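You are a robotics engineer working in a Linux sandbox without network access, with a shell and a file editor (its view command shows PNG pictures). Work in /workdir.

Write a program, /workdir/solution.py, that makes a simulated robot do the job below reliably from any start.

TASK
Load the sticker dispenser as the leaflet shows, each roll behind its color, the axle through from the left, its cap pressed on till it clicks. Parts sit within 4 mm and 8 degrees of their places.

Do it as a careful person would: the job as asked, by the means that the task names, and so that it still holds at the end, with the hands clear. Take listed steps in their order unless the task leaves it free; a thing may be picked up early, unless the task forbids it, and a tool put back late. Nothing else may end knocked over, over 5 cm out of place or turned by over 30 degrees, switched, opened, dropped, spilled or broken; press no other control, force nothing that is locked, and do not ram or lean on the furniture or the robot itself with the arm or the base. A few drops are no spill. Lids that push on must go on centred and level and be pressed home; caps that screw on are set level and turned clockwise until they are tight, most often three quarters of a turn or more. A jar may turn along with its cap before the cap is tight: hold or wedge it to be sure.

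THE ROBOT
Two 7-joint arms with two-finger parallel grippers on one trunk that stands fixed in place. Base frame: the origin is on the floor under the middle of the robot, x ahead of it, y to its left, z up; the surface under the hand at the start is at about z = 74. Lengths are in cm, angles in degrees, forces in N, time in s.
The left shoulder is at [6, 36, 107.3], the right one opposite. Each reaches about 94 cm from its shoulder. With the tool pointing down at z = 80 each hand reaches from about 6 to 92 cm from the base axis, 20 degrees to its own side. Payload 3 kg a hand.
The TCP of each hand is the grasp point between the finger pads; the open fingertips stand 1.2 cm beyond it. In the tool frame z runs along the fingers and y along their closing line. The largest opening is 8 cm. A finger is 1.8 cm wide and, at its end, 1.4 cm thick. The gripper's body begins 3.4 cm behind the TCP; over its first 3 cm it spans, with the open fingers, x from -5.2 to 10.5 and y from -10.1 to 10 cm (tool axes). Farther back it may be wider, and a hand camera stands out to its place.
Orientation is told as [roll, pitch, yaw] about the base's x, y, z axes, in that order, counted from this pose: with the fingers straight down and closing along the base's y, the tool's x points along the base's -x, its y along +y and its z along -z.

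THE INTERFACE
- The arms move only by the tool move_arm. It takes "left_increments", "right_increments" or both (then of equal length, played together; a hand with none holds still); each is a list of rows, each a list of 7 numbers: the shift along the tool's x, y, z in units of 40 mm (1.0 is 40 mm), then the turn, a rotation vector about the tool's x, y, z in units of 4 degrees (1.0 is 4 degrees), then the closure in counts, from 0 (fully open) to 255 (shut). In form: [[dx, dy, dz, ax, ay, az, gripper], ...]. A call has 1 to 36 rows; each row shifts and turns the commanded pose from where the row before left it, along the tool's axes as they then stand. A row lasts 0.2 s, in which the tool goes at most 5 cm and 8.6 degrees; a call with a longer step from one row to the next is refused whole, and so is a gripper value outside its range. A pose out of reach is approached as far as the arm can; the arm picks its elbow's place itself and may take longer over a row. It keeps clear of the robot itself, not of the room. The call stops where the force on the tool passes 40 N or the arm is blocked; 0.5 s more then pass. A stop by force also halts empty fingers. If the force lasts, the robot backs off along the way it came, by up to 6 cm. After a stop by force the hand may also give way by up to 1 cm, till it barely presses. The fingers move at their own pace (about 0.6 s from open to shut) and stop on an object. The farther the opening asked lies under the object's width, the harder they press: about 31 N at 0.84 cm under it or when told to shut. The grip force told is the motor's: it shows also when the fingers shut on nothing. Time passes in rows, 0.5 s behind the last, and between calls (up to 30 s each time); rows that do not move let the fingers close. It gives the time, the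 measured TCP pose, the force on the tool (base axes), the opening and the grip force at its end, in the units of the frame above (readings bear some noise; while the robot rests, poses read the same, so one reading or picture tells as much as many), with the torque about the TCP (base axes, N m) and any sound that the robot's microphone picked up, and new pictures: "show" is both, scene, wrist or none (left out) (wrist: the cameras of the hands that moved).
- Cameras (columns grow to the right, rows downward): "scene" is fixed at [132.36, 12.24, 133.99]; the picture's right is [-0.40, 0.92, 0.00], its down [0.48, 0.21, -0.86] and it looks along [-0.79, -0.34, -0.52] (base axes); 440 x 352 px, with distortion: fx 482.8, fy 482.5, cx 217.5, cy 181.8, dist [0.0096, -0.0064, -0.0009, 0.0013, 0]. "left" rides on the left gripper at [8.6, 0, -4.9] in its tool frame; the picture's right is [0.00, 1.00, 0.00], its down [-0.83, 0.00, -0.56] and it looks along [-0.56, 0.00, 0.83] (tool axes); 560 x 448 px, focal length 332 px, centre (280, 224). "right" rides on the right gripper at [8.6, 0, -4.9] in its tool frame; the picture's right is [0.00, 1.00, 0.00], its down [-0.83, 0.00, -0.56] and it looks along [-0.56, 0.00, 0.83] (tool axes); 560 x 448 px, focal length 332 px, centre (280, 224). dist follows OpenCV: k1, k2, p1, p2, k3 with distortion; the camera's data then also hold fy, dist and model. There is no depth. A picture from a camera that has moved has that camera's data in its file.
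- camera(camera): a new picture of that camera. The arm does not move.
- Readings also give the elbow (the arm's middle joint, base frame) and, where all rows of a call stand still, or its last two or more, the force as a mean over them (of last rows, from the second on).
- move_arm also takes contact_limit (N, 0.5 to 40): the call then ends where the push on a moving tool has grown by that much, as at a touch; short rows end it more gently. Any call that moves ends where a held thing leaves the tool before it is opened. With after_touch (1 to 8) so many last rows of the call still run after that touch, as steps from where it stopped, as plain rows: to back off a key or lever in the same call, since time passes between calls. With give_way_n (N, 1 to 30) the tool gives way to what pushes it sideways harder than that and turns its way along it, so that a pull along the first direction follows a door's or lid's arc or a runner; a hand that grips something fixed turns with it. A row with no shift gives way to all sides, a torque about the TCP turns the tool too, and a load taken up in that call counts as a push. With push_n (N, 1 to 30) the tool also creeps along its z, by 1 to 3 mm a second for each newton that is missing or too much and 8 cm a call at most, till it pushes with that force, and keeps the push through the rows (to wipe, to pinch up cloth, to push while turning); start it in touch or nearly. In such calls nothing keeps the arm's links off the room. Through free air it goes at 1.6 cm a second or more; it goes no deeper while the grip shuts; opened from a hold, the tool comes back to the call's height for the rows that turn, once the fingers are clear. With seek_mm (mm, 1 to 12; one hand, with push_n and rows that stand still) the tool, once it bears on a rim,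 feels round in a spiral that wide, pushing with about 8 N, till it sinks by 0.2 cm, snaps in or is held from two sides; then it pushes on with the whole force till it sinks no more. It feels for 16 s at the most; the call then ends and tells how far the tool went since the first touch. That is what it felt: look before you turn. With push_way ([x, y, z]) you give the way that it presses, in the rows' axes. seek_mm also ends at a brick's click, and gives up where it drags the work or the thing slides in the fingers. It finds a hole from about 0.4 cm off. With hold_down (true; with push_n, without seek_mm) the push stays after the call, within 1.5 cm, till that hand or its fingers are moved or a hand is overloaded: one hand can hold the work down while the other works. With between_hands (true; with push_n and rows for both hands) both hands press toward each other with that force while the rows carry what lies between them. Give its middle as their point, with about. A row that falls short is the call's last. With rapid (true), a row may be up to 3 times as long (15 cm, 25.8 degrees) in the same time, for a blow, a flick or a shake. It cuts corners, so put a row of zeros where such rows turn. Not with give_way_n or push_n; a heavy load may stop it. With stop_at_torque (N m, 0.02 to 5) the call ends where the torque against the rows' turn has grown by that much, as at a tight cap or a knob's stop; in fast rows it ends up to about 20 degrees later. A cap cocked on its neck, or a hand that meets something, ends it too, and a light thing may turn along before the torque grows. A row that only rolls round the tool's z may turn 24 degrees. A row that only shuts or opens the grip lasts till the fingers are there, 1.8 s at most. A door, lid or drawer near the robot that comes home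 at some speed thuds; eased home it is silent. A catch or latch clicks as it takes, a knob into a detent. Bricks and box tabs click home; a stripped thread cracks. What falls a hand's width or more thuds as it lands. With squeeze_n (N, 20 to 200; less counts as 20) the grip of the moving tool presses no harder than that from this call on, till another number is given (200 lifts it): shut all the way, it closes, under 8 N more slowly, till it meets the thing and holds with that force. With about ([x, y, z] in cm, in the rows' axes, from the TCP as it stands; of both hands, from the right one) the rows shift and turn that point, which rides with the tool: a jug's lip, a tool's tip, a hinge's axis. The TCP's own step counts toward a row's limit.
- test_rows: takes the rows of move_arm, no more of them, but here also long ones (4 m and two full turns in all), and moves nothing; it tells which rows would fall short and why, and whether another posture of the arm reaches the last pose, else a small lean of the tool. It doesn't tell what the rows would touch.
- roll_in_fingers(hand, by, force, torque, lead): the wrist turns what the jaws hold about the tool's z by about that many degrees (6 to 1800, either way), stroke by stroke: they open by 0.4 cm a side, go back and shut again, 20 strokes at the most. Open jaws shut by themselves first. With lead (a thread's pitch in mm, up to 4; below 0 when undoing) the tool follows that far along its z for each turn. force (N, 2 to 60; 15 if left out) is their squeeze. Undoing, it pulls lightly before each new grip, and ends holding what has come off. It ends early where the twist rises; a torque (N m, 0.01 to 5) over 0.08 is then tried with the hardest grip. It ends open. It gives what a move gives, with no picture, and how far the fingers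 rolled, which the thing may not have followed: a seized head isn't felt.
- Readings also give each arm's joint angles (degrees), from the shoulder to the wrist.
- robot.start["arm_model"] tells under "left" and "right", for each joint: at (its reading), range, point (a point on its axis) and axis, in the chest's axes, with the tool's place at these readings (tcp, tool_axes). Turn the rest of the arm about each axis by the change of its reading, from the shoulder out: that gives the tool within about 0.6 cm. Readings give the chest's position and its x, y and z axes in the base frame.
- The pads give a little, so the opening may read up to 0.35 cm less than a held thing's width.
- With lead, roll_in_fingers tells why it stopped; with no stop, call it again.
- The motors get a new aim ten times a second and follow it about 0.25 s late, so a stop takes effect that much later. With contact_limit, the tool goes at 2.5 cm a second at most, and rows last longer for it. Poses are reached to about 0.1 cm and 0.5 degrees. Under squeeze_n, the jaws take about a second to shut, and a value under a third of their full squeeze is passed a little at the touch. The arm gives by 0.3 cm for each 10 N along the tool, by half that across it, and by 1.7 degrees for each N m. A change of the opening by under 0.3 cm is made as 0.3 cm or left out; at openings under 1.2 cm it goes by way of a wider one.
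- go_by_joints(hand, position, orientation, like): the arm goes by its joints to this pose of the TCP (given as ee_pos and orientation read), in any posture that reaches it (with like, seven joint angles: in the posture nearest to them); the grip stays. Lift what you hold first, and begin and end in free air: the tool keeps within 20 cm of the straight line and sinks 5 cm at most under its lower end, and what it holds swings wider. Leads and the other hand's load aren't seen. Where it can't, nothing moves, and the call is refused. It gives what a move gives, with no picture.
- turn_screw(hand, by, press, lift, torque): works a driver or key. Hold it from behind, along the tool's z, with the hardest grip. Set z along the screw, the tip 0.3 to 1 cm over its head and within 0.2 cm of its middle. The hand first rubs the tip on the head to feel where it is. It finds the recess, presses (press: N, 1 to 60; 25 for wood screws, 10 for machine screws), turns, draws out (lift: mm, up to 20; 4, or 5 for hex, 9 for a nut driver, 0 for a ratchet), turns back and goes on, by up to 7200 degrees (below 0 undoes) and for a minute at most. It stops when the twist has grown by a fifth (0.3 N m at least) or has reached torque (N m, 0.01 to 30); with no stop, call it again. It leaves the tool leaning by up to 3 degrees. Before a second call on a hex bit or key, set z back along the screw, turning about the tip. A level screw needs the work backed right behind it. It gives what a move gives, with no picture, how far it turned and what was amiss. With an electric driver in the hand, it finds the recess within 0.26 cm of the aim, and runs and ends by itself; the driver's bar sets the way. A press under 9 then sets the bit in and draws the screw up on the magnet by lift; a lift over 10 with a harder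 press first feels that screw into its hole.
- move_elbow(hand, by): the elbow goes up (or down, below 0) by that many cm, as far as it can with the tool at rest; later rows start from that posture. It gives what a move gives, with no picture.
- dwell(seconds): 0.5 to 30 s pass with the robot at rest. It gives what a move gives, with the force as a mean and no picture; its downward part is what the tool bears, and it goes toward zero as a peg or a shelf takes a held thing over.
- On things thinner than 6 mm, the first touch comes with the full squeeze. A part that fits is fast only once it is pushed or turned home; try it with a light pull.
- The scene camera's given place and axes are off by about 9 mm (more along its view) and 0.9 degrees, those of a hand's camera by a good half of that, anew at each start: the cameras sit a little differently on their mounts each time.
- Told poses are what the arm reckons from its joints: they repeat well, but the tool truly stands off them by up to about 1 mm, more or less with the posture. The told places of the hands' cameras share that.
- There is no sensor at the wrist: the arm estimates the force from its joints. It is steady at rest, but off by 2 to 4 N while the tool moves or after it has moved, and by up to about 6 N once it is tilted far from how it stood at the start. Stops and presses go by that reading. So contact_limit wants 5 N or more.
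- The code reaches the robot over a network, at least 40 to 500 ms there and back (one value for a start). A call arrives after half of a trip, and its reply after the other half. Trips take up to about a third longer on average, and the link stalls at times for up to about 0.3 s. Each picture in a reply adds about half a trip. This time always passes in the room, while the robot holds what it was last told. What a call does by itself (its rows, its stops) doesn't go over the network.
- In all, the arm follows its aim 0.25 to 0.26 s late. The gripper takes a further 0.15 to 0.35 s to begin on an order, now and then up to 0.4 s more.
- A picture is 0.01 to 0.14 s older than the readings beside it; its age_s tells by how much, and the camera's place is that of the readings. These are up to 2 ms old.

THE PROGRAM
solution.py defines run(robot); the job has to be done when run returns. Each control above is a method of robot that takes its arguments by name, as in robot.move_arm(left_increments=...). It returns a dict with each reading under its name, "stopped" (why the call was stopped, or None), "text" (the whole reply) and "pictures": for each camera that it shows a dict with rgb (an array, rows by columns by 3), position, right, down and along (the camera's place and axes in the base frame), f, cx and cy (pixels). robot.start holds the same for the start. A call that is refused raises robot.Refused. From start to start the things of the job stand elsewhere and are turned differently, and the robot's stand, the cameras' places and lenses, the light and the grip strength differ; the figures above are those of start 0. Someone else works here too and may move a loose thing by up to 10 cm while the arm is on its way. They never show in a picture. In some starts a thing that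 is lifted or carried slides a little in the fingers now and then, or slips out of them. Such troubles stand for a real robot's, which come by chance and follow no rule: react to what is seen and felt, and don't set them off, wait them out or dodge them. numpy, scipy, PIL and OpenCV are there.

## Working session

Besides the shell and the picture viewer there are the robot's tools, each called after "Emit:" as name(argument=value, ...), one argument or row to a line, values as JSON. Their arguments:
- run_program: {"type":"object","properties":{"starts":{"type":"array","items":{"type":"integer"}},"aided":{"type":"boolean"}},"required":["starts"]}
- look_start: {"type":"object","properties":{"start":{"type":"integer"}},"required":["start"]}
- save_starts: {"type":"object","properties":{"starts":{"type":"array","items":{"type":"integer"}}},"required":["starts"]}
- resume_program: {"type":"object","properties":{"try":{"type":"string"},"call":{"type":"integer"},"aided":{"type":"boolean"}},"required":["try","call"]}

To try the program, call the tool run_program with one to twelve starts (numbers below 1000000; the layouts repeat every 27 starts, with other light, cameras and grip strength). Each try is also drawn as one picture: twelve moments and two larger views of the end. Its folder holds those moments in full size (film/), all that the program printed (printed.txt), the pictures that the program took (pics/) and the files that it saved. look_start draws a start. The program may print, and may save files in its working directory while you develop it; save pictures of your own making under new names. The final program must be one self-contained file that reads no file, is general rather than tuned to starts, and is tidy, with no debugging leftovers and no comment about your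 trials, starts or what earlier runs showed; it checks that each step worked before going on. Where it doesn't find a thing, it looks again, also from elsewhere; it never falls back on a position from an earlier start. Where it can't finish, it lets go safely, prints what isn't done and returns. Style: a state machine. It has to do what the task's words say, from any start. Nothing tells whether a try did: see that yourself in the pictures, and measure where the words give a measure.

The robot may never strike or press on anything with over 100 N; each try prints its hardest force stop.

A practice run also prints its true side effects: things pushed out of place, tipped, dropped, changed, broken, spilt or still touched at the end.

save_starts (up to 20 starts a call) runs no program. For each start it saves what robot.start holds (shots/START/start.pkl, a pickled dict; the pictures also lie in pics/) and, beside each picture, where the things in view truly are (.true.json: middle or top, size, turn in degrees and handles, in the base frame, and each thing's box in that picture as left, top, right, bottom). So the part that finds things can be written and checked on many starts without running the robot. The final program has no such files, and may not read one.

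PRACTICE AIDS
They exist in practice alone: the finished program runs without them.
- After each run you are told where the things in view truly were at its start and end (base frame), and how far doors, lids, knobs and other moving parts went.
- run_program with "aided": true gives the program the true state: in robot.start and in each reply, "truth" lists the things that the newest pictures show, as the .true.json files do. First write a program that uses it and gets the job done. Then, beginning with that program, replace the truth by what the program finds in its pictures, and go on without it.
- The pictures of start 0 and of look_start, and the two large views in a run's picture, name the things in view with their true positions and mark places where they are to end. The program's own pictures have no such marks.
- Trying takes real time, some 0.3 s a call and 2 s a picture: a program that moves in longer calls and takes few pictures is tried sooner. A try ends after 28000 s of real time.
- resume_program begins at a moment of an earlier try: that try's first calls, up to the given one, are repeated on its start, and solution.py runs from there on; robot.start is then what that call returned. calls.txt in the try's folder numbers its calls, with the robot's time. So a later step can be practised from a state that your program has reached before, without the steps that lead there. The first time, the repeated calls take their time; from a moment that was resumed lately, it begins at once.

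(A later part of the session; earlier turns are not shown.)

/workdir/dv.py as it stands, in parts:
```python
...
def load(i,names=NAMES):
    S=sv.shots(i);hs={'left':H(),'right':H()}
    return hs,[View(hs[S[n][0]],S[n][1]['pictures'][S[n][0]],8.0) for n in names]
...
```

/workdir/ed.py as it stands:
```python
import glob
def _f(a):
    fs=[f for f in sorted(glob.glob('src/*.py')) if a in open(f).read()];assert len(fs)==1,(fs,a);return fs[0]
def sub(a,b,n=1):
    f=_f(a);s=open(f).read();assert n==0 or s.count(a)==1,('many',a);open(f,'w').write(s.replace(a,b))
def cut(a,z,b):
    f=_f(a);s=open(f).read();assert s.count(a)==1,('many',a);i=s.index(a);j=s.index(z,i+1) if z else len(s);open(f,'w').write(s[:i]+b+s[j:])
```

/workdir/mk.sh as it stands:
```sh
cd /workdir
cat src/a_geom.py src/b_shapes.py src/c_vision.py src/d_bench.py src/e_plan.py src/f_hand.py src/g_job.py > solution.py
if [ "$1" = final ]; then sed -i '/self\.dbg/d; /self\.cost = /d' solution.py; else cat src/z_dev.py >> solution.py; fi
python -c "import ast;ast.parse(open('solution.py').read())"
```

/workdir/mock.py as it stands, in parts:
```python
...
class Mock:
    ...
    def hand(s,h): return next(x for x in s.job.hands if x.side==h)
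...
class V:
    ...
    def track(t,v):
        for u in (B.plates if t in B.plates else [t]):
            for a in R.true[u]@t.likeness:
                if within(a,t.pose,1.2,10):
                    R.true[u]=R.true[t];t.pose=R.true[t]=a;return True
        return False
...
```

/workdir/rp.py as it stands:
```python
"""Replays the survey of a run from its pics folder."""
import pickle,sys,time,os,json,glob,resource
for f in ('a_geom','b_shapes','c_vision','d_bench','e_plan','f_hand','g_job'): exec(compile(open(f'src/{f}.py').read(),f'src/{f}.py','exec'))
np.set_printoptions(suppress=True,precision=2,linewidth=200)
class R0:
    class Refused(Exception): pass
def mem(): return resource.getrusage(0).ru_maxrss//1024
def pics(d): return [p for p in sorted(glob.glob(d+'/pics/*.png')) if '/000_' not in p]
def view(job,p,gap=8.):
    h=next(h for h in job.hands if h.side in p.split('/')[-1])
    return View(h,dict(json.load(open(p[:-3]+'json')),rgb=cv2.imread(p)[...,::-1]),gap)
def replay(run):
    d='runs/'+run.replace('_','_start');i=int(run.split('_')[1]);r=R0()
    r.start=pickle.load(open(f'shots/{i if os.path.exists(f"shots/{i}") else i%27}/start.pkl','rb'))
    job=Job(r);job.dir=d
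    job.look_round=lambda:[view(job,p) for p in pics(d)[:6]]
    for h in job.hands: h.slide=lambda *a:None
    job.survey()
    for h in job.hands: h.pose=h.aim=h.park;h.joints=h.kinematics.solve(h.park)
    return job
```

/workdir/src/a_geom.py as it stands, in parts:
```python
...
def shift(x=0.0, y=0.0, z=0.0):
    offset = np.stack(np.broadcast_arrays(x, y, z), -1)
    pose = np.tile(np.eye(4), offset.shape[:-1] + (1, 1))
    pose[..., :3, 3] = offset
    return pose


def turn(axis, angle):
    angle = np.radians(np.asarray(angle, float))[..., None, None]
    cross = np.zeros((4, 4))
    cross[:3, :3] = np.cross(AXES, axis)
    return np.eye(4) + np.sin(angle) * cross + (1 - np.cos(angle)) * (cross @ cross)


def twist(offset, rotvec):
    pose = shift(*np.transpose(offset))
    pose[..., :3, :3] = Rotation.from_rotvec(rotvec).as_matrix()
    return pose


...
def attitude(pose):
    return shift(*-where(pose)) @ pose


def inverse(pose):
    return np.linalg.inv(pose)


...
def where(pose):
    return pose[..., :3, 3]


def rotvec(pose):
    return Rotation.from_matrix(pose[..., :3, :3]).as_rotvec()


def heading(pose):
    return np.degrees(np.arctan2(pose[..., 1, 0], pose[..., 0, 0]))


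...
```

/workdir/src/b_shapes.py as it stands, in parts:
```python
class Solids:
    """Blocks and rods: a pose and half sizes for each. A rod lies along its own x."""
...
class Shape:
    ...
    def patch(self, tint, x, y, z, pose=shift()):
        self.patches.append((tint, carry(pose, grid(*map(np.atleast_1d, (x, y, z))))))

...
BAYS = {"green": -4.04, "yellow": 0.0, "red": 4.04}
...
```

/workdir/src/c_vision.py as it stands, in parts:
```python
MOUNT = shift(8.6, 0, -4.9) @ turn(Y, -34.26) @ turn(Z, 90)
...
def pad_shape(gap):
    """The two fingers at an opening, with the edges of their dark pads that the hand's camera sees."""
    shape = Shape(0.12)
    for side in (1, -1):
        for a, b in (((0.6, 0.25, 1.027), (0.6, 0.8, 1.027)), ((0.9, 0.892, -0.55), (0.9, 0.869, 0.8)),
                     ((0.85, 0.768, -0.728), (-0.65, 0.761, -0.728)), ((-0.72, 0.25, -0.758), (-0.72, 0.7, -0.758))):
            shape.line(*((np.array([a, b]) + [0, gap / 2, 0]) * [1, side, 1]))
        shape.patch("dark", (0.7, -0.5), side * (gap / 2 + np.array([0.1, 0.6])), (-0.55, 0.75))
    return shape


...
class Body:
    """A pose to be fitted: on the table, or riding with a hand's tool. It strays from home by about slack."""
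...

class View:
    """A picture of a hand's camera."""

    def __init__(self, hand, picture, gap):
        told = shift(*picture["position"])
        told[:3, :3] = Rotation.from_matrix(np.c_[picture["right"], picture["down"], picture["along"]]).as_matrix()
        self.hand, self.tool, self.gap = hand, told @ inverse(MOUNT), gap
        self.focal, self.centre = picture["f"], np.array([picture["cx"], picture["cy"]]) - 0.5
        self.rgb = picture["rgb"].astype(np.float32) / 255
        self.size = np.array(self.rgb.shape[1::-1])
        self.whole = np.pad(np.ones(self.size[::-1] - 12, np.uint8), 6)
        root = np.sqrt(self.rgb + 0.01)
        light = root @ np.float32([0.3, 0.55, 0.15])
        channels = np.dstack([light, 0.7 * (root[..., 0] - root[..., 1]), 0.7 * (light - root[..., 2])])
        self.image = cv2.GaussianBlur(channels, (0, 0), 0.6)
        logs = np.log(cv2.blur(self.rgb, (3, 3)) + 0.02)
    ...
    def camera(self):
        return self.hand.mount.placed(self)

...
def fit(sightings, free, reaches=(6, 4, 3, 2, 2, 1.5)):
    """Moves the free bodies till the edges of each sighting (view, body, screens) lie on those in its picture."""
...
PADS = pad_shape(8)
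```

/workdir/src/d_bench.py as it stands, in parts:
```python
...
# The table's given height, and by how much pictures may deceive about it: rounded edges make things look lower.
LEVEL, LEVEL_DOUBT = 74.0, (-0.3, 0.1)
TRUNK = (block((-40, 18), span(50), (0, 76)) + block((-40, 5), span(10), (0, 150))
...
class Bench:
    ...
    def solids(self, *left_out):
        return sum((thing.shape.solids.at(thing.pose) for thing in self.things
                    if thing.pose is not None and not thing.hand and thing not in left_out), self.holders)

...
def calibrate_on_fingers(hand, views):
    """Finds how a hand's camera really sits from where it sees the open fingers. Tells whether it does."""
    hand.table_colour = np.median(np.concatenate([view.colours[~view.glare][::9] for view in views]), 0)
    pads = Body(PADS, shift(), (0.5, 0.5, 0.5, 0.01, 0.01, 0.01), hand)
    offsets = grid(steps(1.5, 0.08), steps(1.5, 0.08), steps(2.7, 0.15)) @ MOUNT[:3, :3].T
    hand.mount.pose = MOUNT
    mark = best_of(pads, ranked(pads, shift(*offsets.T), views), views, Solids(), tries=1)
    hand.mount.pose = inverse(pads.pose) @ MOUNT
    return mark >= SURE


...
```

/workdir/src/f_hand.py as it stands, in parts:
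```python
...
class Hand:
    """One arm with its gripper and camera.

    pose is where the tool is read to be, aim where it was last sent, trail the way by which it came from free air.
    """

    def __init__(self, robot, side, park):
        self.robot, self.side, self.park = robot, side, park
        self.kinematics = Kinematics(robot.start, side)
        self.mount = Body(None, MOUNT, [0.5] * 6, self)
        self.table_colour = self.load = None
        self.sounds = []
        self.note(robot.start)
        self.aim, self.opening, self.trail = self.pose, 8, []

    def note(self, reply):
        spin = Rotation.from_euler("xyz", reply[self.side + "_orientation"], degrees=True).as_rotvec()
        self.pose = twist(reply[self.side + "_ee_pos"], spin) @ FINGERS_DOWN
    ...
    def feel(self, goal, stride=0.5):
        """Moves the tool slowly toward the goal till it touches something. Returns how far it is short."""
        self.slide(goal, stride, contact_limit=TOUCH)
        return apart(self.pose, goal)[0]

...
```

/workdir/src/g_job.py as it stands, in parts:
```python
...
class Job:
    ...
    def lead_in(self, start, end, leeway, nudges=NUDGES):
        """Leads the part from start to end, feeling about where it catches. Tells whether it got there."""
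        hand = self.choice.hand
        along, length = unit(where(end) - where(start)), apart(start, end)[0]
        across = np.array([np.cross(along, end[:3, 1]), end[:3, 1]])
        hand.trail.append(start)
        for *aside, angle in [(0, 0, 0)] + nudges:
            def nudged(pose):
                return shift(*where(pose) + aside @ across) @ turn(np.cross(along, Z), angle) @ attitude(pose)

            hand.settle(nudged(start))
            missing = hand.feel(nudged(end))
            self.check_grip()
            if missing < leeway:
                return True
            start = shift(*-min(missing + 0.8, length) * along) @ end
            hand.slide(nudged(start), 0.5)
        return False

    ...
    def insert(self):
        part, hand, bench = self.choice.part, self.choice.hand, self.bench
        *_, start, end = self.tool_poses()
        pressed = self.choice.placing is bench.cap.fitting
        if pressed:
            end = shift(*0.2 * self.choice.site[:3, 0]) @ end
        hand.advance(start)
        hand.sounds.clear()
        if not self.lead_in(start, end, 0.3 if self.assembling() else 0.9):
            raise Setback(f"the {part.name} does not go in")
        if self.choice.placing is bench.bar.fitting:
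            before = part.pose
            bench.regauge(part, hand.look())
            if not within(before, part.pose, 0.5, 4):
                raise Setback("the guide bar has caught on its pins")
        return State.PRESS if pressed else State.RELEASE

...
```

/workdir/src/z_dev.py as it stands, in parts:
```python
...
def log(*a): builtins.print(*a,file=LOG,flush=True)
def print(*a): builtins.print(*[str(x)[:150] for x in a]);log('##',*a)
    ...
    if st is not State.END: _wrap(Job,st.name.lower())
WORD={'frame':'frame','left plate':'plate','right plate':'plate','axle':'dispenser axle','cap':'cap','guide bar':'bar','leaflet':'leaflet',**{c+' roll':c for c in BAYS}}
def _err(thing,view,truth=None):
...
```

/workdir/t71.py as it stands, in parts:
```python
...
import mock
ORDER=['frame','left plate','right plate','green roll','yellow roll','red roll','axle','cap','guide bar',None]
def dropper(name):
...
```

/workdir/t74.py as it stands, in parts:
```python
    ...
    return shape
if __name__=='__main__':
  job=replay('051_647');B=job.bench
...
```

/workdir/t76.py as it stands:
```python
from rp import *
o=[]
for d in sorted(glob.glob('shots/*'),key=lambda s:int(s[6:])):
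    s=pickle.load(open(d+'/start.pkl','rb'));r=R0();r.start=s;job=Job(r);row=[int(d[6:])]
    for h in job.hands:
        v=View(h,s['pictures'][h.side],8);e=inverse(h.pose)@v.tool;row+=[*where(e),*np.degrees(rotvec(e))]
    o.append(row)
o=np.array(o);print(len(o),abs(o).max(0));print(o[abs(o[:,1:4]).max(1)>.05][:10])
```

```bash
cd /workdir && cat > t77.py <<'E'
from rp import *
import re
for d in sys.argv[2:]:
    R=pickle.load(open(d+'/rec.pkl','rb'));pos={}
    for l in open(d+'/log.txt'):
        m=re.match(r'\s+(\d+) (mo|go) ([lr]) \S+ (\[.*?\])',l)
        if m: pos[m[3],int(m[1])]=(m[2],np.array(eval(m[4])))
    seen=set();o=[]
    for r in R:
        for v in r['views']:
            if v['n'] in seen: continue
            seen.add(v['n']);p=v['pic'];T=shift(*p['position']);T[:3,:3]=np.c_[p['right'],p['down'],p['along']];T=T@inverse(MOUNT)
            k=max(k for k in pos if k[0]==v['side'][0] and k[1]<v['n']);e=where(T)-pos[k][1];o.append(e)
            if sys.argv[1]=='v' and r['state'] not in('search','scan'): print(v['n'],v['side'][0],r['state'][:4],pos[k][0],pos[k][1],'gap',v['gap'],e,'tool',T[:3,:3].T@e)
    print(d,np.median(abs(np.array(o)),0),abs(np.array(o)).max(0))
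E
python t77.py v runs/052_start647; python t77.py q $(ls -d runs/04[3-9]*/ | while read d; do [ -f $d/rec.pkl ] && echo $d; done | tail -14); python t76.py | head -1
```

```text
27 l appr go [82.27  6.91 85.48] gap 7.99 [ 0.06 -0.19 -0.06] tool [-0.1  -0.16  0.08]
71 l appr go [81.31  9.87 85.57] gap 7.99 [ 0.04 -0.15 -0.18] tool [-0.08 -0.13  0.18]
89 l veri mo [61.78  3.01 86.05] gap 7.99 [-0.13 -0.07 -0.17] tool [-0.07 -0.13  0.17]
92 l appr go [70.85 18.45 89.66] gap 7.99 [-0.17 -0.06 -0.17] tool [-0.08 -0.17  0.16]
104 l carr go [61.84  5.28 90.28] gap 7.0 [-0.16 -0.08 -0.18] tool [-0.1  -0.16  0.17]
112 l veri mo [61.79  5.25 90.18] gap 7.89 [-0.17 -0.06 -0.16] tool [-0.07 -0.17  0.16]
115 l appr go [71.26 23.38 89.69] gap 7.89 [-0.25 -0.12 -0.17] tool [-0.15 -0.24  0.16]
244 l appr go [72.92 22.93 89.51] gap 7.99 [-0.15 -0.04 -0.18] tool [-0.06 -0.14  0.18]
257 l carr go [61.71  1.3  90.19] gap 7.0 [-0.06 -0.03 -0.17] tool [-0.05 -0.06  0.16]
278 l veri mo [61.73  1.34 90.21] gap 7.89 [-0.16 -0.08 -0.17] tool [-0.1  -0.16  0.16]
283 r appr go [ 77.1  -22.35  87.2 ] gap 7.99 [ 0.01  0.26 -0.52] tool [-0.26  0.01  0.52]
294 r carr go [61.81  7.16 86.83] gap 5.54 [ 0.01  0.21 -0.52] tool [-0.21 -0.01  0.52]
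302 r veri mo [62.06  7.55 88.36] gap 7.99 [-0.03  0.23 -0.55] tool [-0.23  0.03  0.55]
305 r appr go [ 77.67 -10.52  87.19] gap 7.99 [-0.01  0.29 -0.51] tool [-0.29  0.02  0.51]
314 r carr go [62.09  3.46 86.82] gap 5.54 [-0.05  0.23 -0.52] tool [-0.23  0.05  0.52]
322 r veri mo [61.98  3.52 88.29] gap 7.99 [ 0.01  0.26 -0.52] tool [-0.26 -0.    0.52]
325 r appr go [ 77.35 -16.37  87.18] gap 7.99 [-0.01  0.27 -0.48] tool [-0.27  0.02  0.48]
336 r carr go [61.96 -0.49 86.86] gap 5.58 [ 0.    0.26 -0.56] tool [-0.26 -0.    0.56]
347 r veri mo [62.11 -0.59 88.28] gap 7.96 [-0.01  0.24 -0.52] tool [-0.24  0.01  0.52]
352 l appr go [70.09 12.86 85.16] gap 7.89 [ 0.16  0.03 -0.16] tool [-0.08 -0.16  0.14]
363 l carr go [62.1  10.79 88.29] gap 2.14 [ 0.18  0.03 -0.18] tool [-0.08 -0.18  0.16]
385 l veri mo [62.08 10.32 87.24] gap 7.99 [ 0.19  0.04 -0.19] tool [-0.09 -0.19  0.16]
391 r appr mo [ 68.37 -14.19  84.57] gap 7.99 [ 0.22  0.38 -0.41] tool [-0.25 -0.    0.54]
409 r veri mo [ 68.96 -12.18  84.7 ] gap 7.99 [ 0.05  0.19 -0.57] tool [-0.26  0.04  0.54]
412 r appr go [ 68.65 -12.72  84.5 ] gap 7.99 [-0.01 -0.1  -0.61] tool [-0.26 -0.01  0.56]
424 r carr go [62.15 -7.07 85.85] gap 2.04 [-0.06 -0.11 -0.68] tool [-0.29 -0.06  0.63]
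452 r veri mo [62.1  -3.94 87.87] gap 7.99 [ 0.   -0.08 -0.59] tool [-0.23  0.    0.55]
455 r appr go [ 61.21 -13.24  84.78] gap 7.99 [-0.05  0.24 -0.52] tool [-0.25 -0.    0.52]
464 r carr go [52.92  3.13 86.35] gap 1.29 [-0.    0.26 -0.47] tool [-0.26  0.01  0.47]
484 r carr mo [52.78  3.29 86.4 ] gap 1.29 [ 0.02  0.24 -0.54] tool [-0.24 -0.01  0.54]
532 r appr go [ 61.24 -13.3   84.78] gap 7.99 [-0.04  0.21 -0.54] tool [-0.21 -0.01  0.54]
541 r carr go [52.77  3.29 86.38] gap 1.33 [-0.    0.27 -0.52] tool [-0.27  0.01  0.52]
592 r carr mo [52.78  3.3  86.38] gap 1.33 [-0.01  0.26 -0.55] tool [-0.26  0.02  0.55]
599 r inse mo [57.27  2.92 79.18] gap 1.33 [ 0.02  0.24 -0.54] tool [-0.24 -0.02  0.54]
604 r veri mo [57.16  3.03 88.12] gap 7.99 [ 0.02  0.25 -0.51] tool [-0.24 -0.01  0.51]
runs/052_start647 [0.06 0.15 0.19] [0.3  0.38 0.68]
runs/044_start513/ [0.08 0.08 0.07] [0.19 0.14 0.17]
runs/044_start523/ [0.06 0.11 0.15] [0.17 0.18 0.21]
runs/044_start524/ [0.06 0.07 0.06] [0.17 0.18 0.2 ]
runs/044_start525/ [0.08 0.08 0.1 ] [0.16 0.18 0.2 ]
runs/044_start526/ [0.06 0.07 0.11] [0.12 0.17 0.22]
runs/044_start527/ [0.05 0.14 0.17] [0.22 0.19 0.22]
runs/044_start528/ [0.05 0.07 0.07] [0.11 0.18 0.19]
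runs/044_start529/ [0.05 0.1  0.09] [0.17 0.18 0.2 ]
runs/044_start530/ [0.09 0.1  0.14] [0.19 0.15 0.21]
runs/044_start531/ [0.08 0.09 0.1 ] [0.17 0.19 0.21]
runs/044_start532/ [0.08 0.08 0.09] [0.2  0.17 0.19]
runs/044_start533/ [0.07 0.09 0.08] [0.2  0.14 0.2 ]
runs/046_start600/ [0.08 0.07 0.08] [0.16 0.15 0.24]
runs/047_start600/ [0.09 0.05 0.06] [0.16 0.09 0.16]
52 [647.     0.25   0.07   0.55   0.12   0.17   0.15   0.15   0.17   0.25   0.15   0.16   0.16]
```

Emit:
save_starts(
  starts=[600,601,602,603,604,605,606,607,608,609,610,611,612,614,615,616,617,618,619,620],
)

```text
shots/600: start.pkl, pics/000_scene.true.json, pics/000_right.true.json, pics/000_left.true.json
shots/601: start.pkl, pics/000_scene.true.json, pics/000_right.true.json, pics/000_left.true.json
shots/602: start.pkl, pics/000_scene.true.json, pics/000_right.true.json, pics/000_left.true.json
shots/603: start.pkl, pics/000_scene.true.json, pics/000_right.true.json, pics/000_left.true.json
shots/604: start.pkl, pics/000_scene.true.json, pics/000_right.true.json, pics/000_left.true.json
shots/605: start.pkl, pics/000_scene.true.json, pics/000_right.true.json, pics/000_left.true.json
shots/606: start.pkl, pics/000_scene.true.json, pics/000_right.true.json, pics/000_left.true.json
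shots/607: start.pkl, pics/000_scene.true.json, pics/000_right.true.json, pics/000_left.true.json
shots/608: start.pkl, pics/000_scene.true.json, pics/000_right.true.json, pics/000_left.true.json
shots/609: start.pkl, pics/000_scene.true.json, pics/000_right.true.json, pics/000_left.true.json
shots/610: start.pkl, pics/000_scene.true.json, pics/000_right.true.json, pics/000_left.true.json
shots/611: start.pkl, pics/000_scene.true.json, pics/000_right.true.json, pics/000_left.true.json
shots/612: start.pkl, pics/000_scene.true.json, pics/000_right.true.json, pics/000_left.true.json
shots/614: start.pkl, pics/000_scene.true.json, pics/000_right.true.json, pics/000_left.true.json
shots/615: start.pkl, pics/000_scene.true.json, pics/000_right.true.json, pics/000_left.true.json
shots/616: start.pkl, pics/000_scene.true.json, pics/000_right.true.json, pics/000_left.true.json
shots/617: start.pkl, pics/000_scene.true.json, pics/000_right.true.json, pics/000_left.true.json
shots/618: start.pkl, pics/000_scene.true.json, pics/000_right.true.json, pics/000_left.true.json
shots/619: start.pkl, pics/000_scene.true.json, pics/000_right.true.json, pics/000_left.true.json
shots/620: start.pkl, pics/000_scene.true.json, pics/000_right.true.json, pics/000_left.true.json
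```

Emit:
save_starts(
  starts=[621,622,623,624,625,626,627,628,629,641,642,643,644,645,646,648,649,650,651,652],
)

```text
shots/621: start.pkl, pics/000_scene.true.json, pics/000_right.true.json, pics/000_left.true.json
shots/622: start.pkl, pics/000_scene.true.json, pics/000_right.true.json, pics/000_left.true.json
shots/623: start.pkl, pics/000_scene.true.json, pics/000_right.true.json, pics/000_left.true.json
shots/624: start.pkl, pics/000_scene.true.json, pics/000_right.true.json, pics/000_left.true.json
shots/625: start.pkl, pics/000_scene.true.json, pics/000_right.true.json, pics/000_left.true.json
shots/626: start.pkl, pics/000_scene.true.json, pics/000_right.true.json, pics/000_left.true.json
shots/627: start.pkl, pics/000_scene.true.json, pics/000_right.true.json, pics/000_left.true.json
shots/628: start.pkl, pics/000_scene.true.json, pics/000_right.true.json, pics/000_left.true.json
shots/629: start.pkl, pics/000_scene.true.json, pics/000_right.true.json, pics/000_left.true.json
shots/641: start.pkl, pics/000_scene.true.json, pics/000_right.true.json, pics/000_left.true.json
shots/642: start.pkl, pics/000_scene.true.json, pics/000_right.true.json, pics/000_left.true.json
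shots/643: start.pkl, pics/000_scene.true.json, pics/000_right.true.json, pics/000_left.true.json
shots/644: start.pkl, pics/000_scene.true.json, pics/000_right.true.json, pics/000_left.true.json
shots/645: start.pkl, pics/000_scene.true.json, pics/000_right.true.json, pics/000_left.true.json
shots/646: start.pkl, pics/000_scene.true.json, pics/000_right.true.json, pics/000_left.true.json
shots/648: start.pkl, pics/000_scene.true.json, pics/000_right.true.json, pics/000_left.true.json
shots/649: start.pkl, pics/000_scene.true.json, pics/000_right.true.json, pics/000_left.true.json
shots/650: start.pkl, pics/000_scene.true.json, pics/000_right.true.json, pics/000_left.true.json
shots/651: start.pkl, pics/000_scene.true.json, pics/000_right.true.json, pics/000_left.true.json
shots/652: start.pkl, pics/000_scene.true.json, pics/000_right.true.json, pics/000_left.true.json
```

```bash
cd /workdir && cat >> t76.py <<'E'
med=np.median(o,0);print('median',med,'std',o[o[:,0]!=647].std(0));print(o[abs(o-med)[:,[1,2,3,7,8,9]].max(1)>.07])
for i in (26,647):
    s=pickle.load(open(f'shots/{i}/start.pkl','rb'));print(s['right_ee_pos'],s['right_joint angles'],s['right_finger_gap'],s['pictures']['right']['position'],s['arm_model']['right']['tcp'],s['left_ee_pos'],s['pictures']['left']['position'])
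E
python t76.py | tail -n +12
```

```text
median [215.5    0.08   0.03   0.06   0.     0.05   0.01  -0.08  -0.14   0.16  -0.     0.05   0.01] std [272.24   0.02   0.02   0.02   0.06   0.06   0.06   0.02   0.02   0.03   0.06   0.06   0.06]
[[217.     0.09   0.04   0.06   0.08   0.09  -0.11  -0.15  -0.11   0.25   0.09   0.04  -0.05]
 [647.    -0.25   0.02   0.55  -0.02   0.06   0.14  -0.08  -0.14   0.13  -0.05   0.06   0.13]
 [650.     0.1   -0.01   0.08   0.05  -0.01  -0.05  -0.19  -0.14   0.34   0.06   0.05  -0.04]]
[56.96, -22.06, 102.26] [8.1, -0.1, 7.2, 126.2, 0.0, 53.9, 15.4] 8.01 [ 48.3  -22.03 107.11] [56.97, -22.05, -5.05] [45.99, 25.27, 104.14] [ 37.5   25.12 108.9 ]
[57.9, -18.9, 104.37] [13.8, 1.4, 4.5, 121.0, -0.1, 57.6, 18.4] 7.99 [ 49.56 -18.86 108.73] [57.9, -18.87, -2.93] [57.58, 27.29, 98.42] [ 49.07  27.17 103.2 ]
```

```bash
cd /workdir && head -c 600 shots/647/pics/000_scene.true.json; cat > t78.py <<'E'
from rp import *
WORD={'frame':'frame','left plate':'plate','right plate':'plate','axle':'dispenser axle','cap':'cap','guide bar':'bar',**{c+' roll':c for c in BAYS}}
def truths(i):
    T=[]
    for f in glob.glob(f'shots/{i}/pics/*.true.json'):
        j=json.load(open(f));T+=j if isinstance(j,list) else j['things']
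    return T
def errs(B,T):
    e={}
    for t in B.in_order:
        at=where(t.pose)+3*Z*(t is B.frame);c=[np.array(u['centre']) for u in T if WORD[t.name] in u['name']]
        if c:
            d=min((at-x for x in c),key=np.linalg.norm)
            if np.linalg.norm(d)<1: e[t]=d
    return e
if __name__=='__main__':
  for run in sys.argv[1:]:
    job=replay(run);B=job.bench;vs=[view(job,p) for p in pics(job.dir)[:6]];e=errs(B,truths(int(run[4:])));e.pop(B.axle,0)
    for t,d in e.items(): t.pose=shift(*-d[:2],74-B.level)@t.pose
    o=[B.level,*np.mean(list(e.values()),0)[:2]]
    for h in job.hands:
        own=[v for v in vs if v.hand is h];h.mount.slack=[2]*6
        fit([(v,t,B.solids(t)) for v in own for t in e],[h.mount],(6,4,3,2,2,1.5))
        pads=Body(PADS,shift(),(1,1,1,.01,.01,.01),h);fit([(v,pads,Solids()) for v in own],[pads],(10,8,6,4,3,2,2,1.5));o+=[*where(pads.pose),pads.support]
    print(run[4:],*np.round(o,3),flush=True)
E
R=$(ls -d runs/045_* runs/048_* runs/050_*62? runs/051_* | sed 's/runs\///; s/start//' | grep -v 613); export OMP_NUM_THREADS=1; echo "$R" > /tmp/R
python t78.py $(echo "$R" | awk 'NR%2') > /tmp/a1 2>&1 & python t78.py $(echo "$R" | awk 'NR%2==0') > /tmp/a2 2>&1; wait; sort /tmp/a1 /tmp/a2 > /tmp/a; tail -7 /tmp/a | cut -c1-200; python -c "
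import numpy as np;a=np.loadtxt('/tmp/a');print(np.median(a,0).round(2));print((1.5*np.median(abs(a-np.median(a,0)),0)).round(2))"
```

```text
{"time_s": 0.0, "things": [{"name": "dispenser frame", "centre": [81.8, 5.7, 77.0], "size": [15.0, 11.0, 6.0], "yaw": -16.0, "tilt": 0, "foot_top_z": [74.0, 80.0], "box": [169, 197, 269, 280]}, {"name": "green sticker roll", "centre": [77.3, -22.4, 77.7], "size": [5.7, 5.7, 2.5], "yaw": 53.0, "tilt": 90, "foot_top_z": [74.9, 80.6], "box": [277, 133, 307, 160]}, {"name": "yellow sticker roll", "centre": [77.8, -10.4, 77.7], "size": [5.7, 5.7, 2.5], "yaw": 53.0, "tilt": 90, "foot_top_z": [74.9, 80.6], "box": [255, 164, 287, 194]}, {"name": "red sticker roll", "centre": [77.5, -16.4, 77.7], "size646 74.0 0.001 -0.05 0.039 0.071 -0.011 0.818 0.202 0.154 0.035 0.862
647 73.849 -0.008 -0.049 0.327 -0.012 -0.506 0.892 0.174 0.091 -0.031 0.894
648 74.0 0.039 -0.051 -0.003 0.046 0.056 0.92 0.261 0.106 -0.056 0.87
649 74.0 0.015 -0.064 -0.037 0.038 -0.014 0.836 0.243 0.187 -0.009 0.912
650 74.0 0.051 -0.039 0.003 0.013 0.026 0.923 0.264 0.138 -0.192 0.896
651 74.0 -0.028 0.022 0.074 -0.151 -0.08 0.907 0.255 0.074 -0.035 0.868
652 74.0 0.073 0.008 -0.087 0.086 0.076 0.834 0.231 0.084 0.116 0.876
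[ 6.21e+02  7.40e+01  2.00e-02 -2.00e-02  0.00e+00  2.00e-02  2.00e-02
  8.60e-01  2.00e-01  1.40e-01 -3.00e-02  8.80e-01]
[19.5   0.    0.07  0.07  0.07  0.08  0.07  0.06  0.07  0.05  0.05  0.03]
```

```bash
cd /workdir && cat > t79.py <<'E'
from t78 import *
for run in sys.argv[1:]:
    job=replay(run);B=job.bench;T=truths(int(run[4:]));e=errs(B,T);done=set()
    for t,d in e.items(): print(run[4:],2,B.in_order.index(t),*d.round(3),0)
    for p in pics(job.dir)[6:]:
        v=view(job,p)
        for t in B.in_order:
            if t in done or where(v.tool)[2]>92 or np.linalg.norm((where(t.pose)-where(v.tool))[:2])>(8 if t is B.axle else 2): continue
            done.add(t);P=t.pose
            if B.track(t,v) and t in errs(B,T) and t.mark>.28:
                d=turn(Z,90-heading(v.tool@turn(Z,90)))[:3,:3]@errs(B,T)[t];print(run[4:],int(v.hand.side=='left'),B.in_order.index(t),*d.round(3),round(t.mark,3),flush=True)
            t.pose=P
E
cat > ev.sh <<'E'
R=$(cat /tmp/R); export OMP_NUM_THREADS=1
python t79.py $(echo "$R" | awk 'NR%2') > /tmp/a1 2>&1 & python t79.py $(echo "$R" | awk 'NR%2==0') > /tmp/a2 2>&1; wait; sort /tmp/a1 /tmp/a2 > /tmp/a_$1
python - <<F
import numpy as np
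np.set_printoptions(suppress=True,precision=2)
a=np.loadtxt('/tmp/a_$1')
for h in (0,1,2):
  for n,k in (('frame',[0]),('plate',[1,2]),('roll',[3,4,5]),('axle',[6]),('cap',[7]),('bar',[8])):
    b=a[(a[:,1]==h)&np.isin(a[:,2],k)]
    if len(b): print('RLS'[h],n,len(b),'mean',b[:,3:5].mean(0),'sd',b[:,3:5].std(0),'max',abs(b[:,3:5]).max(0),'mark %.3f'%b[:,6].mean())
F
E
sh ev.sh old
```

```text
R frame 29 mean [0.02 0.03] sd [0.08 0.05] max [0.18 0.11] mark 0.532
R plate 65 mean [0.02 0.01] sd [0.07 0.07] max [0.21 0.18] mark 0.482
R roll 12 mean [0.06 0.03] sd [0.06 0.07] max [0.14 0.13] mark 0.405
R axle 9 mean [ 0.01 -0.  ] sd [0.07 0.05] max [0.1  0.09] mark 0.592
R cap 12 mean [-0.05  0.02] sd [0.09 0.05] max [0.22 0.14] mark 0.446
R bar 25 mean [0.03 0.01] sd [0.06 0.04] max [0.15 0.08] mark 0.498
L frame 9 mean [ 0.14 -0.11] sd [0.05 0.04] max [0.19 0.18] mark 0.460
L plate 16 mean [ 0.07 -0.09] sd [0.04 0.03] max [0.17 0.14] mark 0.488
L roll 110 mean [ 0.13 -0.12] sd [0.05 0.04] max [0.26 0.22] mark 0.484
L axle 32 mean [ 0.12 -0.14] sd [0.06 0.08] max [0.22 0.34] mark 0.592
L cap 29 mean [ 0.08 -0.14] sd [0.06 0.04] max [0.23 0.19] mark 0.468
L bar 8 mean [ 0.1  -0.12] sd [0.1  0.03] max [0.19 0.17] mark 0.476
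S frame 41 mean [ 0.02 -0.03] sd [0.08 0.07] max [0.24 0.21] mark 0.000
S plate 82 mean [ 0.04 -0.02] sd [0.09 0.08] max [0.29 0.23] mark 0.000
S roll 123 mean [-0.   -0.01] sd [0.07 0.07] max [0.17 0.18] mark 0.000
S axle 41 mean [ 0.03 -0.06] sd [0.09 0.17] max [0.17 0.35] mark 0.000
S cap 41 mean [ 0.02 -0.01] sd [0.07 0.05] max [0.17 0.12] mark 0.000
S bar 41 mean [ 0.03 -0.03] sd [0.08 0.11] max [0.2  0.43] mark 0.000
```

```bash
cd /workdir && cat > q.py <<'E'
from ed import *
sub('''class View:
    """A picture of a hand's camera."""

    def __init__(self, hand, picture, gap):
        told = shift(*picture["position"])
        told[:3, :3] = Rotation.from_matrix(np.c_[picture["right"], picture["down"], picture["along"]]).as_matrix()
        self.hand, self.tool, self.gap = hand, told @ inverse(MOUNT), gap
''','''def told_camera(picture):
    return twist(picture["position"], rotvec(np.c_[picture["right"], picture["down"], picture["along"]]))


class View:
    """A picture of a hand's camera."""

    def __init__(self, hand, picture, gap):
        self.hand, self.tool, self.gap = hand, told_camera(picture) @ inverse(hand.mount.home), gap
''')
sub('''    hand.mount.pose = MOUNT
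''','''    hand.mount.pose = hand.mount.home
''')
sub("hand.mount.pose = inverse(pads.pose) @ MOUNT","hand.mount.pose = inverse(pads.pose) @ hand.mount.home")
sub('''        self.mount = Body(None, MOUNT, [0.5] * 6, self)
''','')
sub('''        self.aim, self.opening, self.trail = self.pose, 8, []
''','''        self.aim, self.opening, self.trail = self.pose, 8, []
        told = inverse(self.pose) @ told_camera(robot.start["pictures"][side])
        self.mount = Body(None, shift(*where(told)) @ attitude(MOUNT), [0.5] * 6, self)
''')
sub('''trail the way by which it came from free air.
''','''trail the way by which it came from free air.
    mount is the camera's seat on the tool: its home as told, its pose as found from the pictures.
''')
sub('''        for a, b in (((0.6, 0.25, 1.027), (0.6, 0.8, 1.027)), ((0.9, 0.892, -0.55), (0.9, 0.869, 0.8)),
                     ((0.85, 0.768, -0.728), (-0.65, 0.761, -0.728)), ((-0.72, 0.25, -0.758), (-0.72, 0.7, -0.758))):''',
'''        for a, b in (((0.7, 0.25, 1.127), (0.7, 0.8, 1.127)), ((1.0, 0.892, -0.45), (1.0, 0.869, 0.9)),
                     ((0.95, 0.768, -0.628), (-0.55, 0.761, -0.628)), ((-0.62, 0.25, -0.658), (-0.62, 0.7, -0.658))):''')
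sub('shape.patch("dark", (0.7, -0.5), side * (gap / 2 + np.array([0.1, 0.6])), (-0.55, 0.75))','shape.patch("dark", (0.8, -0.4), side * (gap / 2 + np.array([0.1, 0.6])), (-0.45, 0.85))')
E
python q.py; sh ev.sh new
```

```text
R frame 29 mean [-0.  0.] sd [0.08 0.05] max [0.18 0.12] mark 0.502
R plate 65 mean [-0.02 -0.02] sd [0.07 0.07] max [0.27 0.22] mark 0.491
R roll 12 mean [-0. -0.] sd [0.04 0.06] max [0.1  0.11] mark 0.428
R axle 9 mean [-0.02 -0.03] sd [0.07 0.04] max [0.1 0.1] mark 0.614
R cap 12 mean [-0.11 -0.02] sd [0.04 0.05] max [0.18 0.12] mark 0.458
R bar 25 mean [ 0.01 -0.02] sd [0.07 0.04] max [0.14 0.12] mark 0.491
L frame 9 mean [0.   0.01] sd [0.04 0.04] max [0.08 0.08] mark 0.522
L plate 16 mean [-0.05  0.01] sd [0.05 0.03] max [0.1  0.06] mark 0.493
L roll 111 mean [0.02 0.  ] sd [0.05 0.05] max [0.15 0.12] mark 0.489
L axle 32 mean [ 0.01 -0.03] sd [0.06 0.11] max [0.13 0.28] mark 0.602
L cap 29 mean [-0.09 -0.02] sd [0.06 0.04] max [0.2  0.09] mark 0.487
L bar 8 mean [-0.02 -0.  ] sd [0.1  0.03] max [0.26 0.06] mark 0.492
S frame 41 mean [ 0.04 -0.02] sd [0.07 0.07] max [0.23 0.15] mark 0.000
S plate 82 mean [0.06 0.02] sd [0.08 0.07] max [0.29 0.2 ] mark 0.000
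S roll 123 mean [-0.   -0.01] sd [0.06 0.06] max [0.15 0.19] mark 0.000
S axle 41 mean [ 0.04 -0.01] sd [0.09 0.17] max [0.21 0.33] mark 0.000
S cap 41 mean [0.03 0.01] sd [0.06 0.05] max [0.17 0.12] mark 0.000
S bar 41 mean [0.04 0.01] sd [0.07 0.07] max [0.19 0.17] mark 0.000
```

```bash
cd /workdir && cat > t80.py <<'E'
import rp
from rp import *
rp.LEVEL_DOUBT=(0,0)
for run in sys.argv[1:]: print(round(replay(run).bench.level-74,2),end=' ',flush=True)
E
R=$(cat /tmp/R); export OMP_NUM_THREADS=1
python t80.py $(echo "$R" | awk 'NR%2') > /tmp/a1 2>&1 & python t80.py $(echo "$R" | awk 'NR%2==0') > /tmp/a2 2>&1; wait; cat /tmp/a1 /tmp/a2
```

```text
-0.03 -0.05 -0.0 -0.05 -0.02 -0.16 -0.18 -0.09 -0.17 -0.08 -0.01 -0.02 -0.13 -0.14 0.01 -0.07 -0.04 -0.02 -0.11 -0.05 0.02 -0.06 -0.08 -0.11 -0.06 -0.07 -0.04 0.0 -0.06 -0.04 -0.03 -0.04 -0.07 0.06 -0.08 -0.07 -0.11 -0.0 -0.14 -0.04 -0.1 
```

```bash
cd /workdir && cat > q.py <<'E'
from ed import *
sub("LEVEL, LEVEL_DOUBT = 74.0, (-0.3, 0.1)","LEVEL, LEVEL_DOUBT = 74.0, (-0.3, 0.2)")
sub("missing = hand.feel(nudged(end))","missing = hand.feel(nudged(end), 0.3)")
E
python q.py; sh mk.sh; awk 'length>120' src/[a-g]*.py
```

```text
(no output)
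```

Emit:
run_program(
  starts=[647,650,217,653,654,655,656,657],
  aided=true,
)

```text
start 647: the program ran to its end; ended at 603 s after 362 calls; force stops 0; side effects: none; picture: runs/056_start647/film.png
truly, at the start (base frame, cm): dispenser frame middle [81.8, 5.7, 77.0], turned -16.0 degrees; green sticker roll middle [77.3, -22.4, 77.7], turned 53.0 degrees; yellow sticker roll middle [77.8, -10.4, 77.7], turned 53.0 degrees; red sticker roll middle [77.5, -16.4, 77.7], turned 54.0 degrees; spacer plate middle [71.0, 23.1, 78.3], turned -92.0 degrees; spacer plate middle [70.8, 18.6, 78.3], turned -92.0 degrees; dispenser axle middle [69.8, 5.9, 76.3], turned -2.0 degrees; guide bar middle [61.2, -13.4, 74.7], turned -77.0 degrees; axle cap middle [68.5, -14.1, 75.0], turned -125.0 degrees; cherry lip balm middle [58.2, 49.4, 80.6], turned -92.0 degrees; cherry lip balm middle [64.2, 49.2, 80.6], turned -92.0 degrees; apricot lip balm middle [70.2, 48.9, 80.6], turned -92.0 degrees; apricot lip balm middle [76.2, 48.7, 80.6], turned -92.0 degrees; blueberry lip balm middle [82.2, 48.5, 80.6], turned -92.0 degrees; rack post middle [75.4, 57.9, 76.5], turned -92.0 degrees; blueberry lip balm middle [88.2, 48.3, 80.6], turned -92.0 degrees
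truly, at the end (base frame, cm): dispenser frame middle [60.6, 2.3, 77.0], turned -90.0 degrees; green sticker roll middle [62.0, 6.3, 78.3], turned 0.0 degrees; yellow sticker roll middle [62.0, 2.5, 78.3], turned 0.0 degrees; red sticker roll middle [62.0, -1.8, 78.3], turned -180.0 degrees; spacer plate middle [62.0, 0.3, 78.9], turned -90.0 degrees; spacer plate middle [62.0, 4.3, 78.9], turned -90.0 degrees; dispenser axle middle [62.0, 2.5, 78.3], turned 0.0 degrees; guide bar middle [57.2, 2.4, 77.3], turned 90.0 degrees; axle cap middle [62.0, -4.8, 78.3], turned -180.0 degrees
Setback in CARRY: stopped (right hand): the held thing left the tool; the commanded pose is now the measured one
The dispenser is loaded.

start 650: the program ran to its end; ended at 477 s after 282 calls; force stops 0; side effects: none; picture: runs/056_start650/film.png
truly, at the start (base frame, cm): dispenser frame middle [60.1, -23.1, 77.0], turned -7.0 degrees; green sticker roll middle [28.4, -16.7, 77.7], turned -39.0 degrees; yellow sticker roll middle [40.4, -17.5, 77.7], turned -39.0 degrees; red sticker roll middle [34.4, -17.1, 77.7], turned -38.0 degrees; spacer plate middle [74.1, -11.9, 78.3], turned 176.0 degrees; spacer plate middle [69.7, -11.6, 78.3], turned 176.0 degrees; dispenser axle middle [56.9, -10.1, 76.3], turned -94.0 degrees; guide bar middle [62.8, -1.5, 74.7], turned 45.0 degrees; axle cap middle [47.9, -1.4, 75.0], turned 12.0 degrees; leaflet middle [55.8, -41.2, 87.3], turned 174.0 degrees
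truly, at the end (base frame, cm): dispenser frame middle [53.5, -20.9, 77.0], turned -20.0 degrees; green sticker roll middle [50.3, -18.2, 78.4], turned 70.0 degrees; yellow sticker roll middle [53.8, -19.5, 78.4], turned 70.0 degrees; red sticker roll middle [57.7, -21.0, 78.3], turned -110.0 degrees; spacer plate middle [55.8, -20.3, 78.9], turned 160.0 degrees; spacer plate middle [52.1, -18.9, 78.9], turned 160.0 degrees; dispenser axle middle [53.8, -19.6, 78.3], turned 70.0 degrees; guide bar middle [52.3, -24.1, 77.3], turned 160.0 degrees; axle cap middle [60.7, -22.1, 78.3], turned 70.0 degrees
The dispenser is loaded.

start 217: the program ran to its end; ended at 501 s after 288 calls; force stops 0; side effects: none; picture: runs/056_start217/film.png
truly, at the start (base frame, cm): dispenser frame middle [61.1, -15.2, 77.0], turned -8.0 degrees; green sticker roll middle [35.4, -14.5, 77.7], turned -29.0 degrees; yellow sticker roll middle [47.3, -13.2, 77.7], turned -29.0 degrees; red sticker roll middle [41.3, -13.9, 77.7], turned -27.0 degrees; spacer plate middle [79.5, -1.6, 78.3], turned -174.0 degrees; spacer plate middle [75.0, -2.1, 78.3], turned -174.0 degrees; dispenser axle middle [62.2, -2.9, 76.3], turned -84.0 degrees; guide bar middle [80.1, 8.7, 74.7], turned 161.0 degrees; axle cap middle [50.1, -2.5, 75.0], turned 68.0 degrees; leaflet middle [70.0, -37.5, 87.3], turned -172.0 degrees
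truly, at the end (base frame, cm): dispenser frame middle [60.4, -17.0, 77.0], turned -15.0 degrees; green sticker roll middle [56.8, -14.6, 78.4], turned 75.0 degrees; yellow sticker roll middle [60.7, -15.6, 78.4], turned 75.0 degrees; red sticker roll middle [64.5, -16.7, 78.4], turned -105.0 degrees; spacer plate middle [62.6, -16.1, 78.9], turned 165.0 degrees; spacer plate middle [58.8, -15.2, 78.9], turned -15.0 degrees; dispenser axle middle [60.6, -15.6, 78.3], turned 75.0 degrees; guide bar middle [59.5, -20.2, 77.3], turned 165.0 degrees; axle cap middle [67.6, -17.5, 78.3], turned -105.0 degrees
The dispenser is loaded.

start 653: the program ran to its end; ended at 570 s after 303 calls; force stops 0; side effects: none; picture: runs/056_start653/film.png
truly, at the start (base frame, cm): dispenser frame middle [62.1, -21.3, 77.0], turned -113.0 degrees; green sticker roll middle [38.9, -15.7, 77.7], turned -38.0 degrees; yellow sticker roll middle [50.9, -16.4, 77.7], turned -38.0 degrees; red sticker roll middle [44.9, -16.0, 77.7], turned -37.0 degrees; spacer plate middle [84.5, -10.4, 78.3], turned 177.0 degrees; spacer plate middle [80.1, -10.1, 78.3], turned 177.0 degrees; dispenser axle middle [67.3, -8.8, 76.3], turned -93.0 degrees; guide bar middle [60.3, 1.3, 74.7], turned -128.0 degrees; axle cap middle [53.2, -7.7, 75.0], turned 167.0 degrees; leaflet middle [68.5, -45.2, 87.3], turned 176.0 degrees
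truly, at the end (base frame, cm): dispenser frame middle [44.5, 1.5, 77.0], turned 84.0 degrees; green sticker roll middle [42.7, -2.2, 78.4], turned 174.0 degrees; yellow sticker roll middle [43.1, 1.7, 78.4], turned 174.0 degrees; red sticker roll middle [43.5, 5.6, 78.3], turned -6.0 degrees; spacer plate middle [43.4, 3.7, 78.9], turned 84.0 degrees; spacer plate middle [42.9, -0.3, 78.9], turned 84.0 degrees; dispenser axle middle [43.1, 1.5, 78.3], turned 174.0 degrees; guide bar middle [47.9, 1.2, 77.3], turned -96.0 degrees; axle cap middle [43.8, 8.8, 78.3], turned -6.0 degrees
Setback in INSERT: the frame is not in the fingers
The dispenser is loaded.

start 654: the program ran to its end; ended at 675 s after 363 calls; force stops 0; side effects: none; picture: runs/056_start654/film.png
truly, at the start (base frame, cm): dispenser frame middle [63.1, -24.6, 77.0], turned 26.0 degrees; green sticker roll middle [32.5, -22.4, 77.7], turned -29.0 degrees; yellow sticker roll middle [44.5, -21.3, 77.7], turned -30.0 degrees; red sticker roll middle [38.5, -21.8, 77.7], turned -28.0 degrees; spacer plate middle [76.8, -10.2, 78.3], turned -175.0 degrees; spacer plate middle [72.3, -10.6, 78.3], turned -175.0 degrees; dispenser axle middle [59.5, -11.2, 76.3], turned -85.0 degrees; guide bar middle [66.4, 1.5, 74.7], turned 6.0 degrees; axle cap middle [52.2, -0.7, 75.0], turned 92.0 degrees; leaflet middle [62.6, -45.9, 87.3], turned -177.0 degrees
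truly, at the end (base frame, cm): dispenser frame middle [43.0, -7.4, 77.0], turned -85.0 degrees; green sticker roll middle [44.1, -3.3, 78.3], turned 5.0 degrees; yellow sticker roll middle [44.4, -7.3, 78.4], turned 5.0 degrees; red sticker roll middle [44.8, -11.4, 78.3], turned -175.0 degrees; spacer plate middle [44.6, -9.3, 78.9], turned -85.0 degrees; spacer plate middle [44.2, -5.3, 78.9], turned -85.0 degrees; dispenser axle middle [44.4, -7.1, 78.3], turned 5.0 degrees; guide bar middle [39.6, -7.7, 77.3], turned 95.0 degrees; axle cap middle [45.1, -14.4, 78.3], turned -175.0 degrees
Setback in CARRY: stopped (right hand): the held thing left the tool; the commanded pose is now the measured one
Setback in APPROACH: the frame is not where it should be
Setback in GRASP: stopped in row 2 (left hand): the held thing left the tool; the commanded pose is now the measured one
The dispenser is loaded.

start 655: the program ran to its end; ended at 557 s after 292 calls; force stops 0; side effects: none; picture: runs/056_start655/film.png
truly, at the start (base frame, cm): dispenser frame middle [55.1, -23.3, 77.0], turned 175.0 degrees; green sticker roll middle [29.9, -17.8, 77.7], turned -38.0 degrees; yellow sticker roll middle [41.9, -18.5, 77.7], turned -39.0 degrees; red sticker roll middle [35.9, -18.1, 77.7], turned -37.0 degrees; spacer plate middle [75.6, -12.6, 78.3], turned 176.0 degrees; spacer plate middle [71.1, -12.3, 78.3], turned 176.0 degrees; dispenser axle middle [58.4, -10.9, 76.3], turned -94.0 degrees; guide bar middle [49.1, -1.6, 74.7], turned -40.0 degrees; axle cap middle [46.7, -9.2, 75.0], turned 62.0 degrees; leaflet middle [46.8, -42.9, 87.3], turned 169.0 degrees
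truly, at the end (base frame, cm): dispenser frame middle [54.6, -23.8, 77.0], turned -20.0 degrees; green sticker roll middle [51.3, -21.1, 78.3], turned -110.0 degrees; yellow sticker roll middle [54.9, -22.4, 78.4], turned 70.0 degrees; red sticker roll middle [58.8, -23.9, 78.3], turned -110.0 degrees; spacer plate middle [56.9, -23.2, 78.9], turned 160.0 degrees; spacer plate middle [53.2, -21.7, 78.9], turned -20.0 degrees; dispenser axle middle [54.9, -22.4, 78.3], turned 70.0 degrees; guide bar middle [53.4, -27.0, 77.3], turned -20.0 degrees; axle cap middle [61.7, -24.9, 78.3], turned -110.0 degrees
The dispenser is loaded.

start 656: the program ran to its end; ended at 511 s after 299 calls; force stops 0; side effects: none; picture: runs/056_start656/film.png
truly, at the start (base frame, cm): dispenser frame middle [56.7, -16.8, 77.0], turned -92.0 degrees; green sticker roll middle [32.2, -15.5, 77.7], turned -31.0 degrees; yellow sticker roll middle [44.2, -14.6, 77.7], turned -31.0 degrees; red sticker roll middle [38.2, -15.0, 77.7], turned -29.0 degrees; spacer plate middle [76.7, -4.1, 78.3], turned -176.0 degrees; spacer plate middle [72.3, -4.5, 78.3], turned -176.0 degrees; dispenser axle middle [59.4, -4.8, 76.3], turned -86.0 degrees; guide bar middle [48.8, 4.0, 74.7], turned 172.0 degrees; axle cap middle [36.0, -2.1, 75.0], turned -59.0 degrees; leaflet middle [61.7, -39.5, 87.3], turned -178.0 degrees
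truly, at the end (base frame, cm): dispenser frame middle [58.4, -19.4, 77.0], turned -15.0 degrees; green sticker roll middle [55.0, -17.0, 78.3], turned -105.0 degrees; yellow sticker roll middle [59.0, -18.1, 78.4], turned 75.0 degrees; red sticker roll middle [62.7, -19.1, 78.3], turned -105.0 degrees; spacer plate middle [60.7, -18.6, 78.9], turned 165.0 degrees; spacer plate middle [56.9, -17.5, 78.9], turned 165.0 degrees; dispenser axle middle [58.7, -18.0, 78.3], turned 75.0 degrees; guide bar middle [57.5, -22.6, 77.3], turned 165.0 degrees; axle cap middle [65.7, -19.9, 78.3], turned -105.0 degrees
The dispenser is loaded.

start 657: the program ran to its end; ended at 556 s after 336 calls; force stops 0; side effects: none; picture: runs/056_start657/film.png
truly, at the start (base frame, cm): dispenser frame middle [75.2, -26.0, 77.0], turned -92.0 degrees; green sticker roll middle [33.3, -21.4, 77.7], turned -34.0 degrees; yellow sticker roll middle [45.3, -21.1, 77.7], turned -34.0 degrees; red sticker roll middle [39.3, -21.2, 77.7], turned -33.0 degrees; spacer plate middle [78.4, -12.5, 78.3], turned -179.0 degrees; spacer plate middle [73.9, -12.6, 78.3], turned -179.0 degrees; dispenser axle middle [61.1, -12.2, 76.3], turned -89.0 degrees; guide bar middle [87.1, -8.5, 74.7], turned -19.0 degrees; axle cap middle [46.4, -12.7, 75.0], turned -44.0 degrees; leaflet middle [64.8, -46.9, 87.3], turned -179.0 degrees
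truly, at the end (base frame, cm): dispenser frame middle [38.0, -6.3, 77.0], turned -95.0 degrees; green sticker roll middle [39.8, -2.4, 78.3], turned -5.0 degrees; yellow sticker roll middle [39.4, -6.4, 78.3], turned 175.0 degrees; red sticker roll middle [39.1, -10.4, 78.3], turned 175.0 degrees; spacer plate middle [39.3, -8.4, 78.9], turned -95.0 degrees; spacer plate middle [39.6, -4.4, 78.9], turned -95.0 degrees; dispenser axle middle [39.4, -6.2, 78.3], turned -5.0 degrees; guide bar middle [34.7, -6.0, 77.3], turned -95.0 degrees; axle cap middle [38.8, -13.5, 78.3], turned 175.0 degrees
Setback in GRASP: stopped in row 6 (right hand): the held thing left the tool; the commanded pose is now the measured one
The dispenser is loaded.
```

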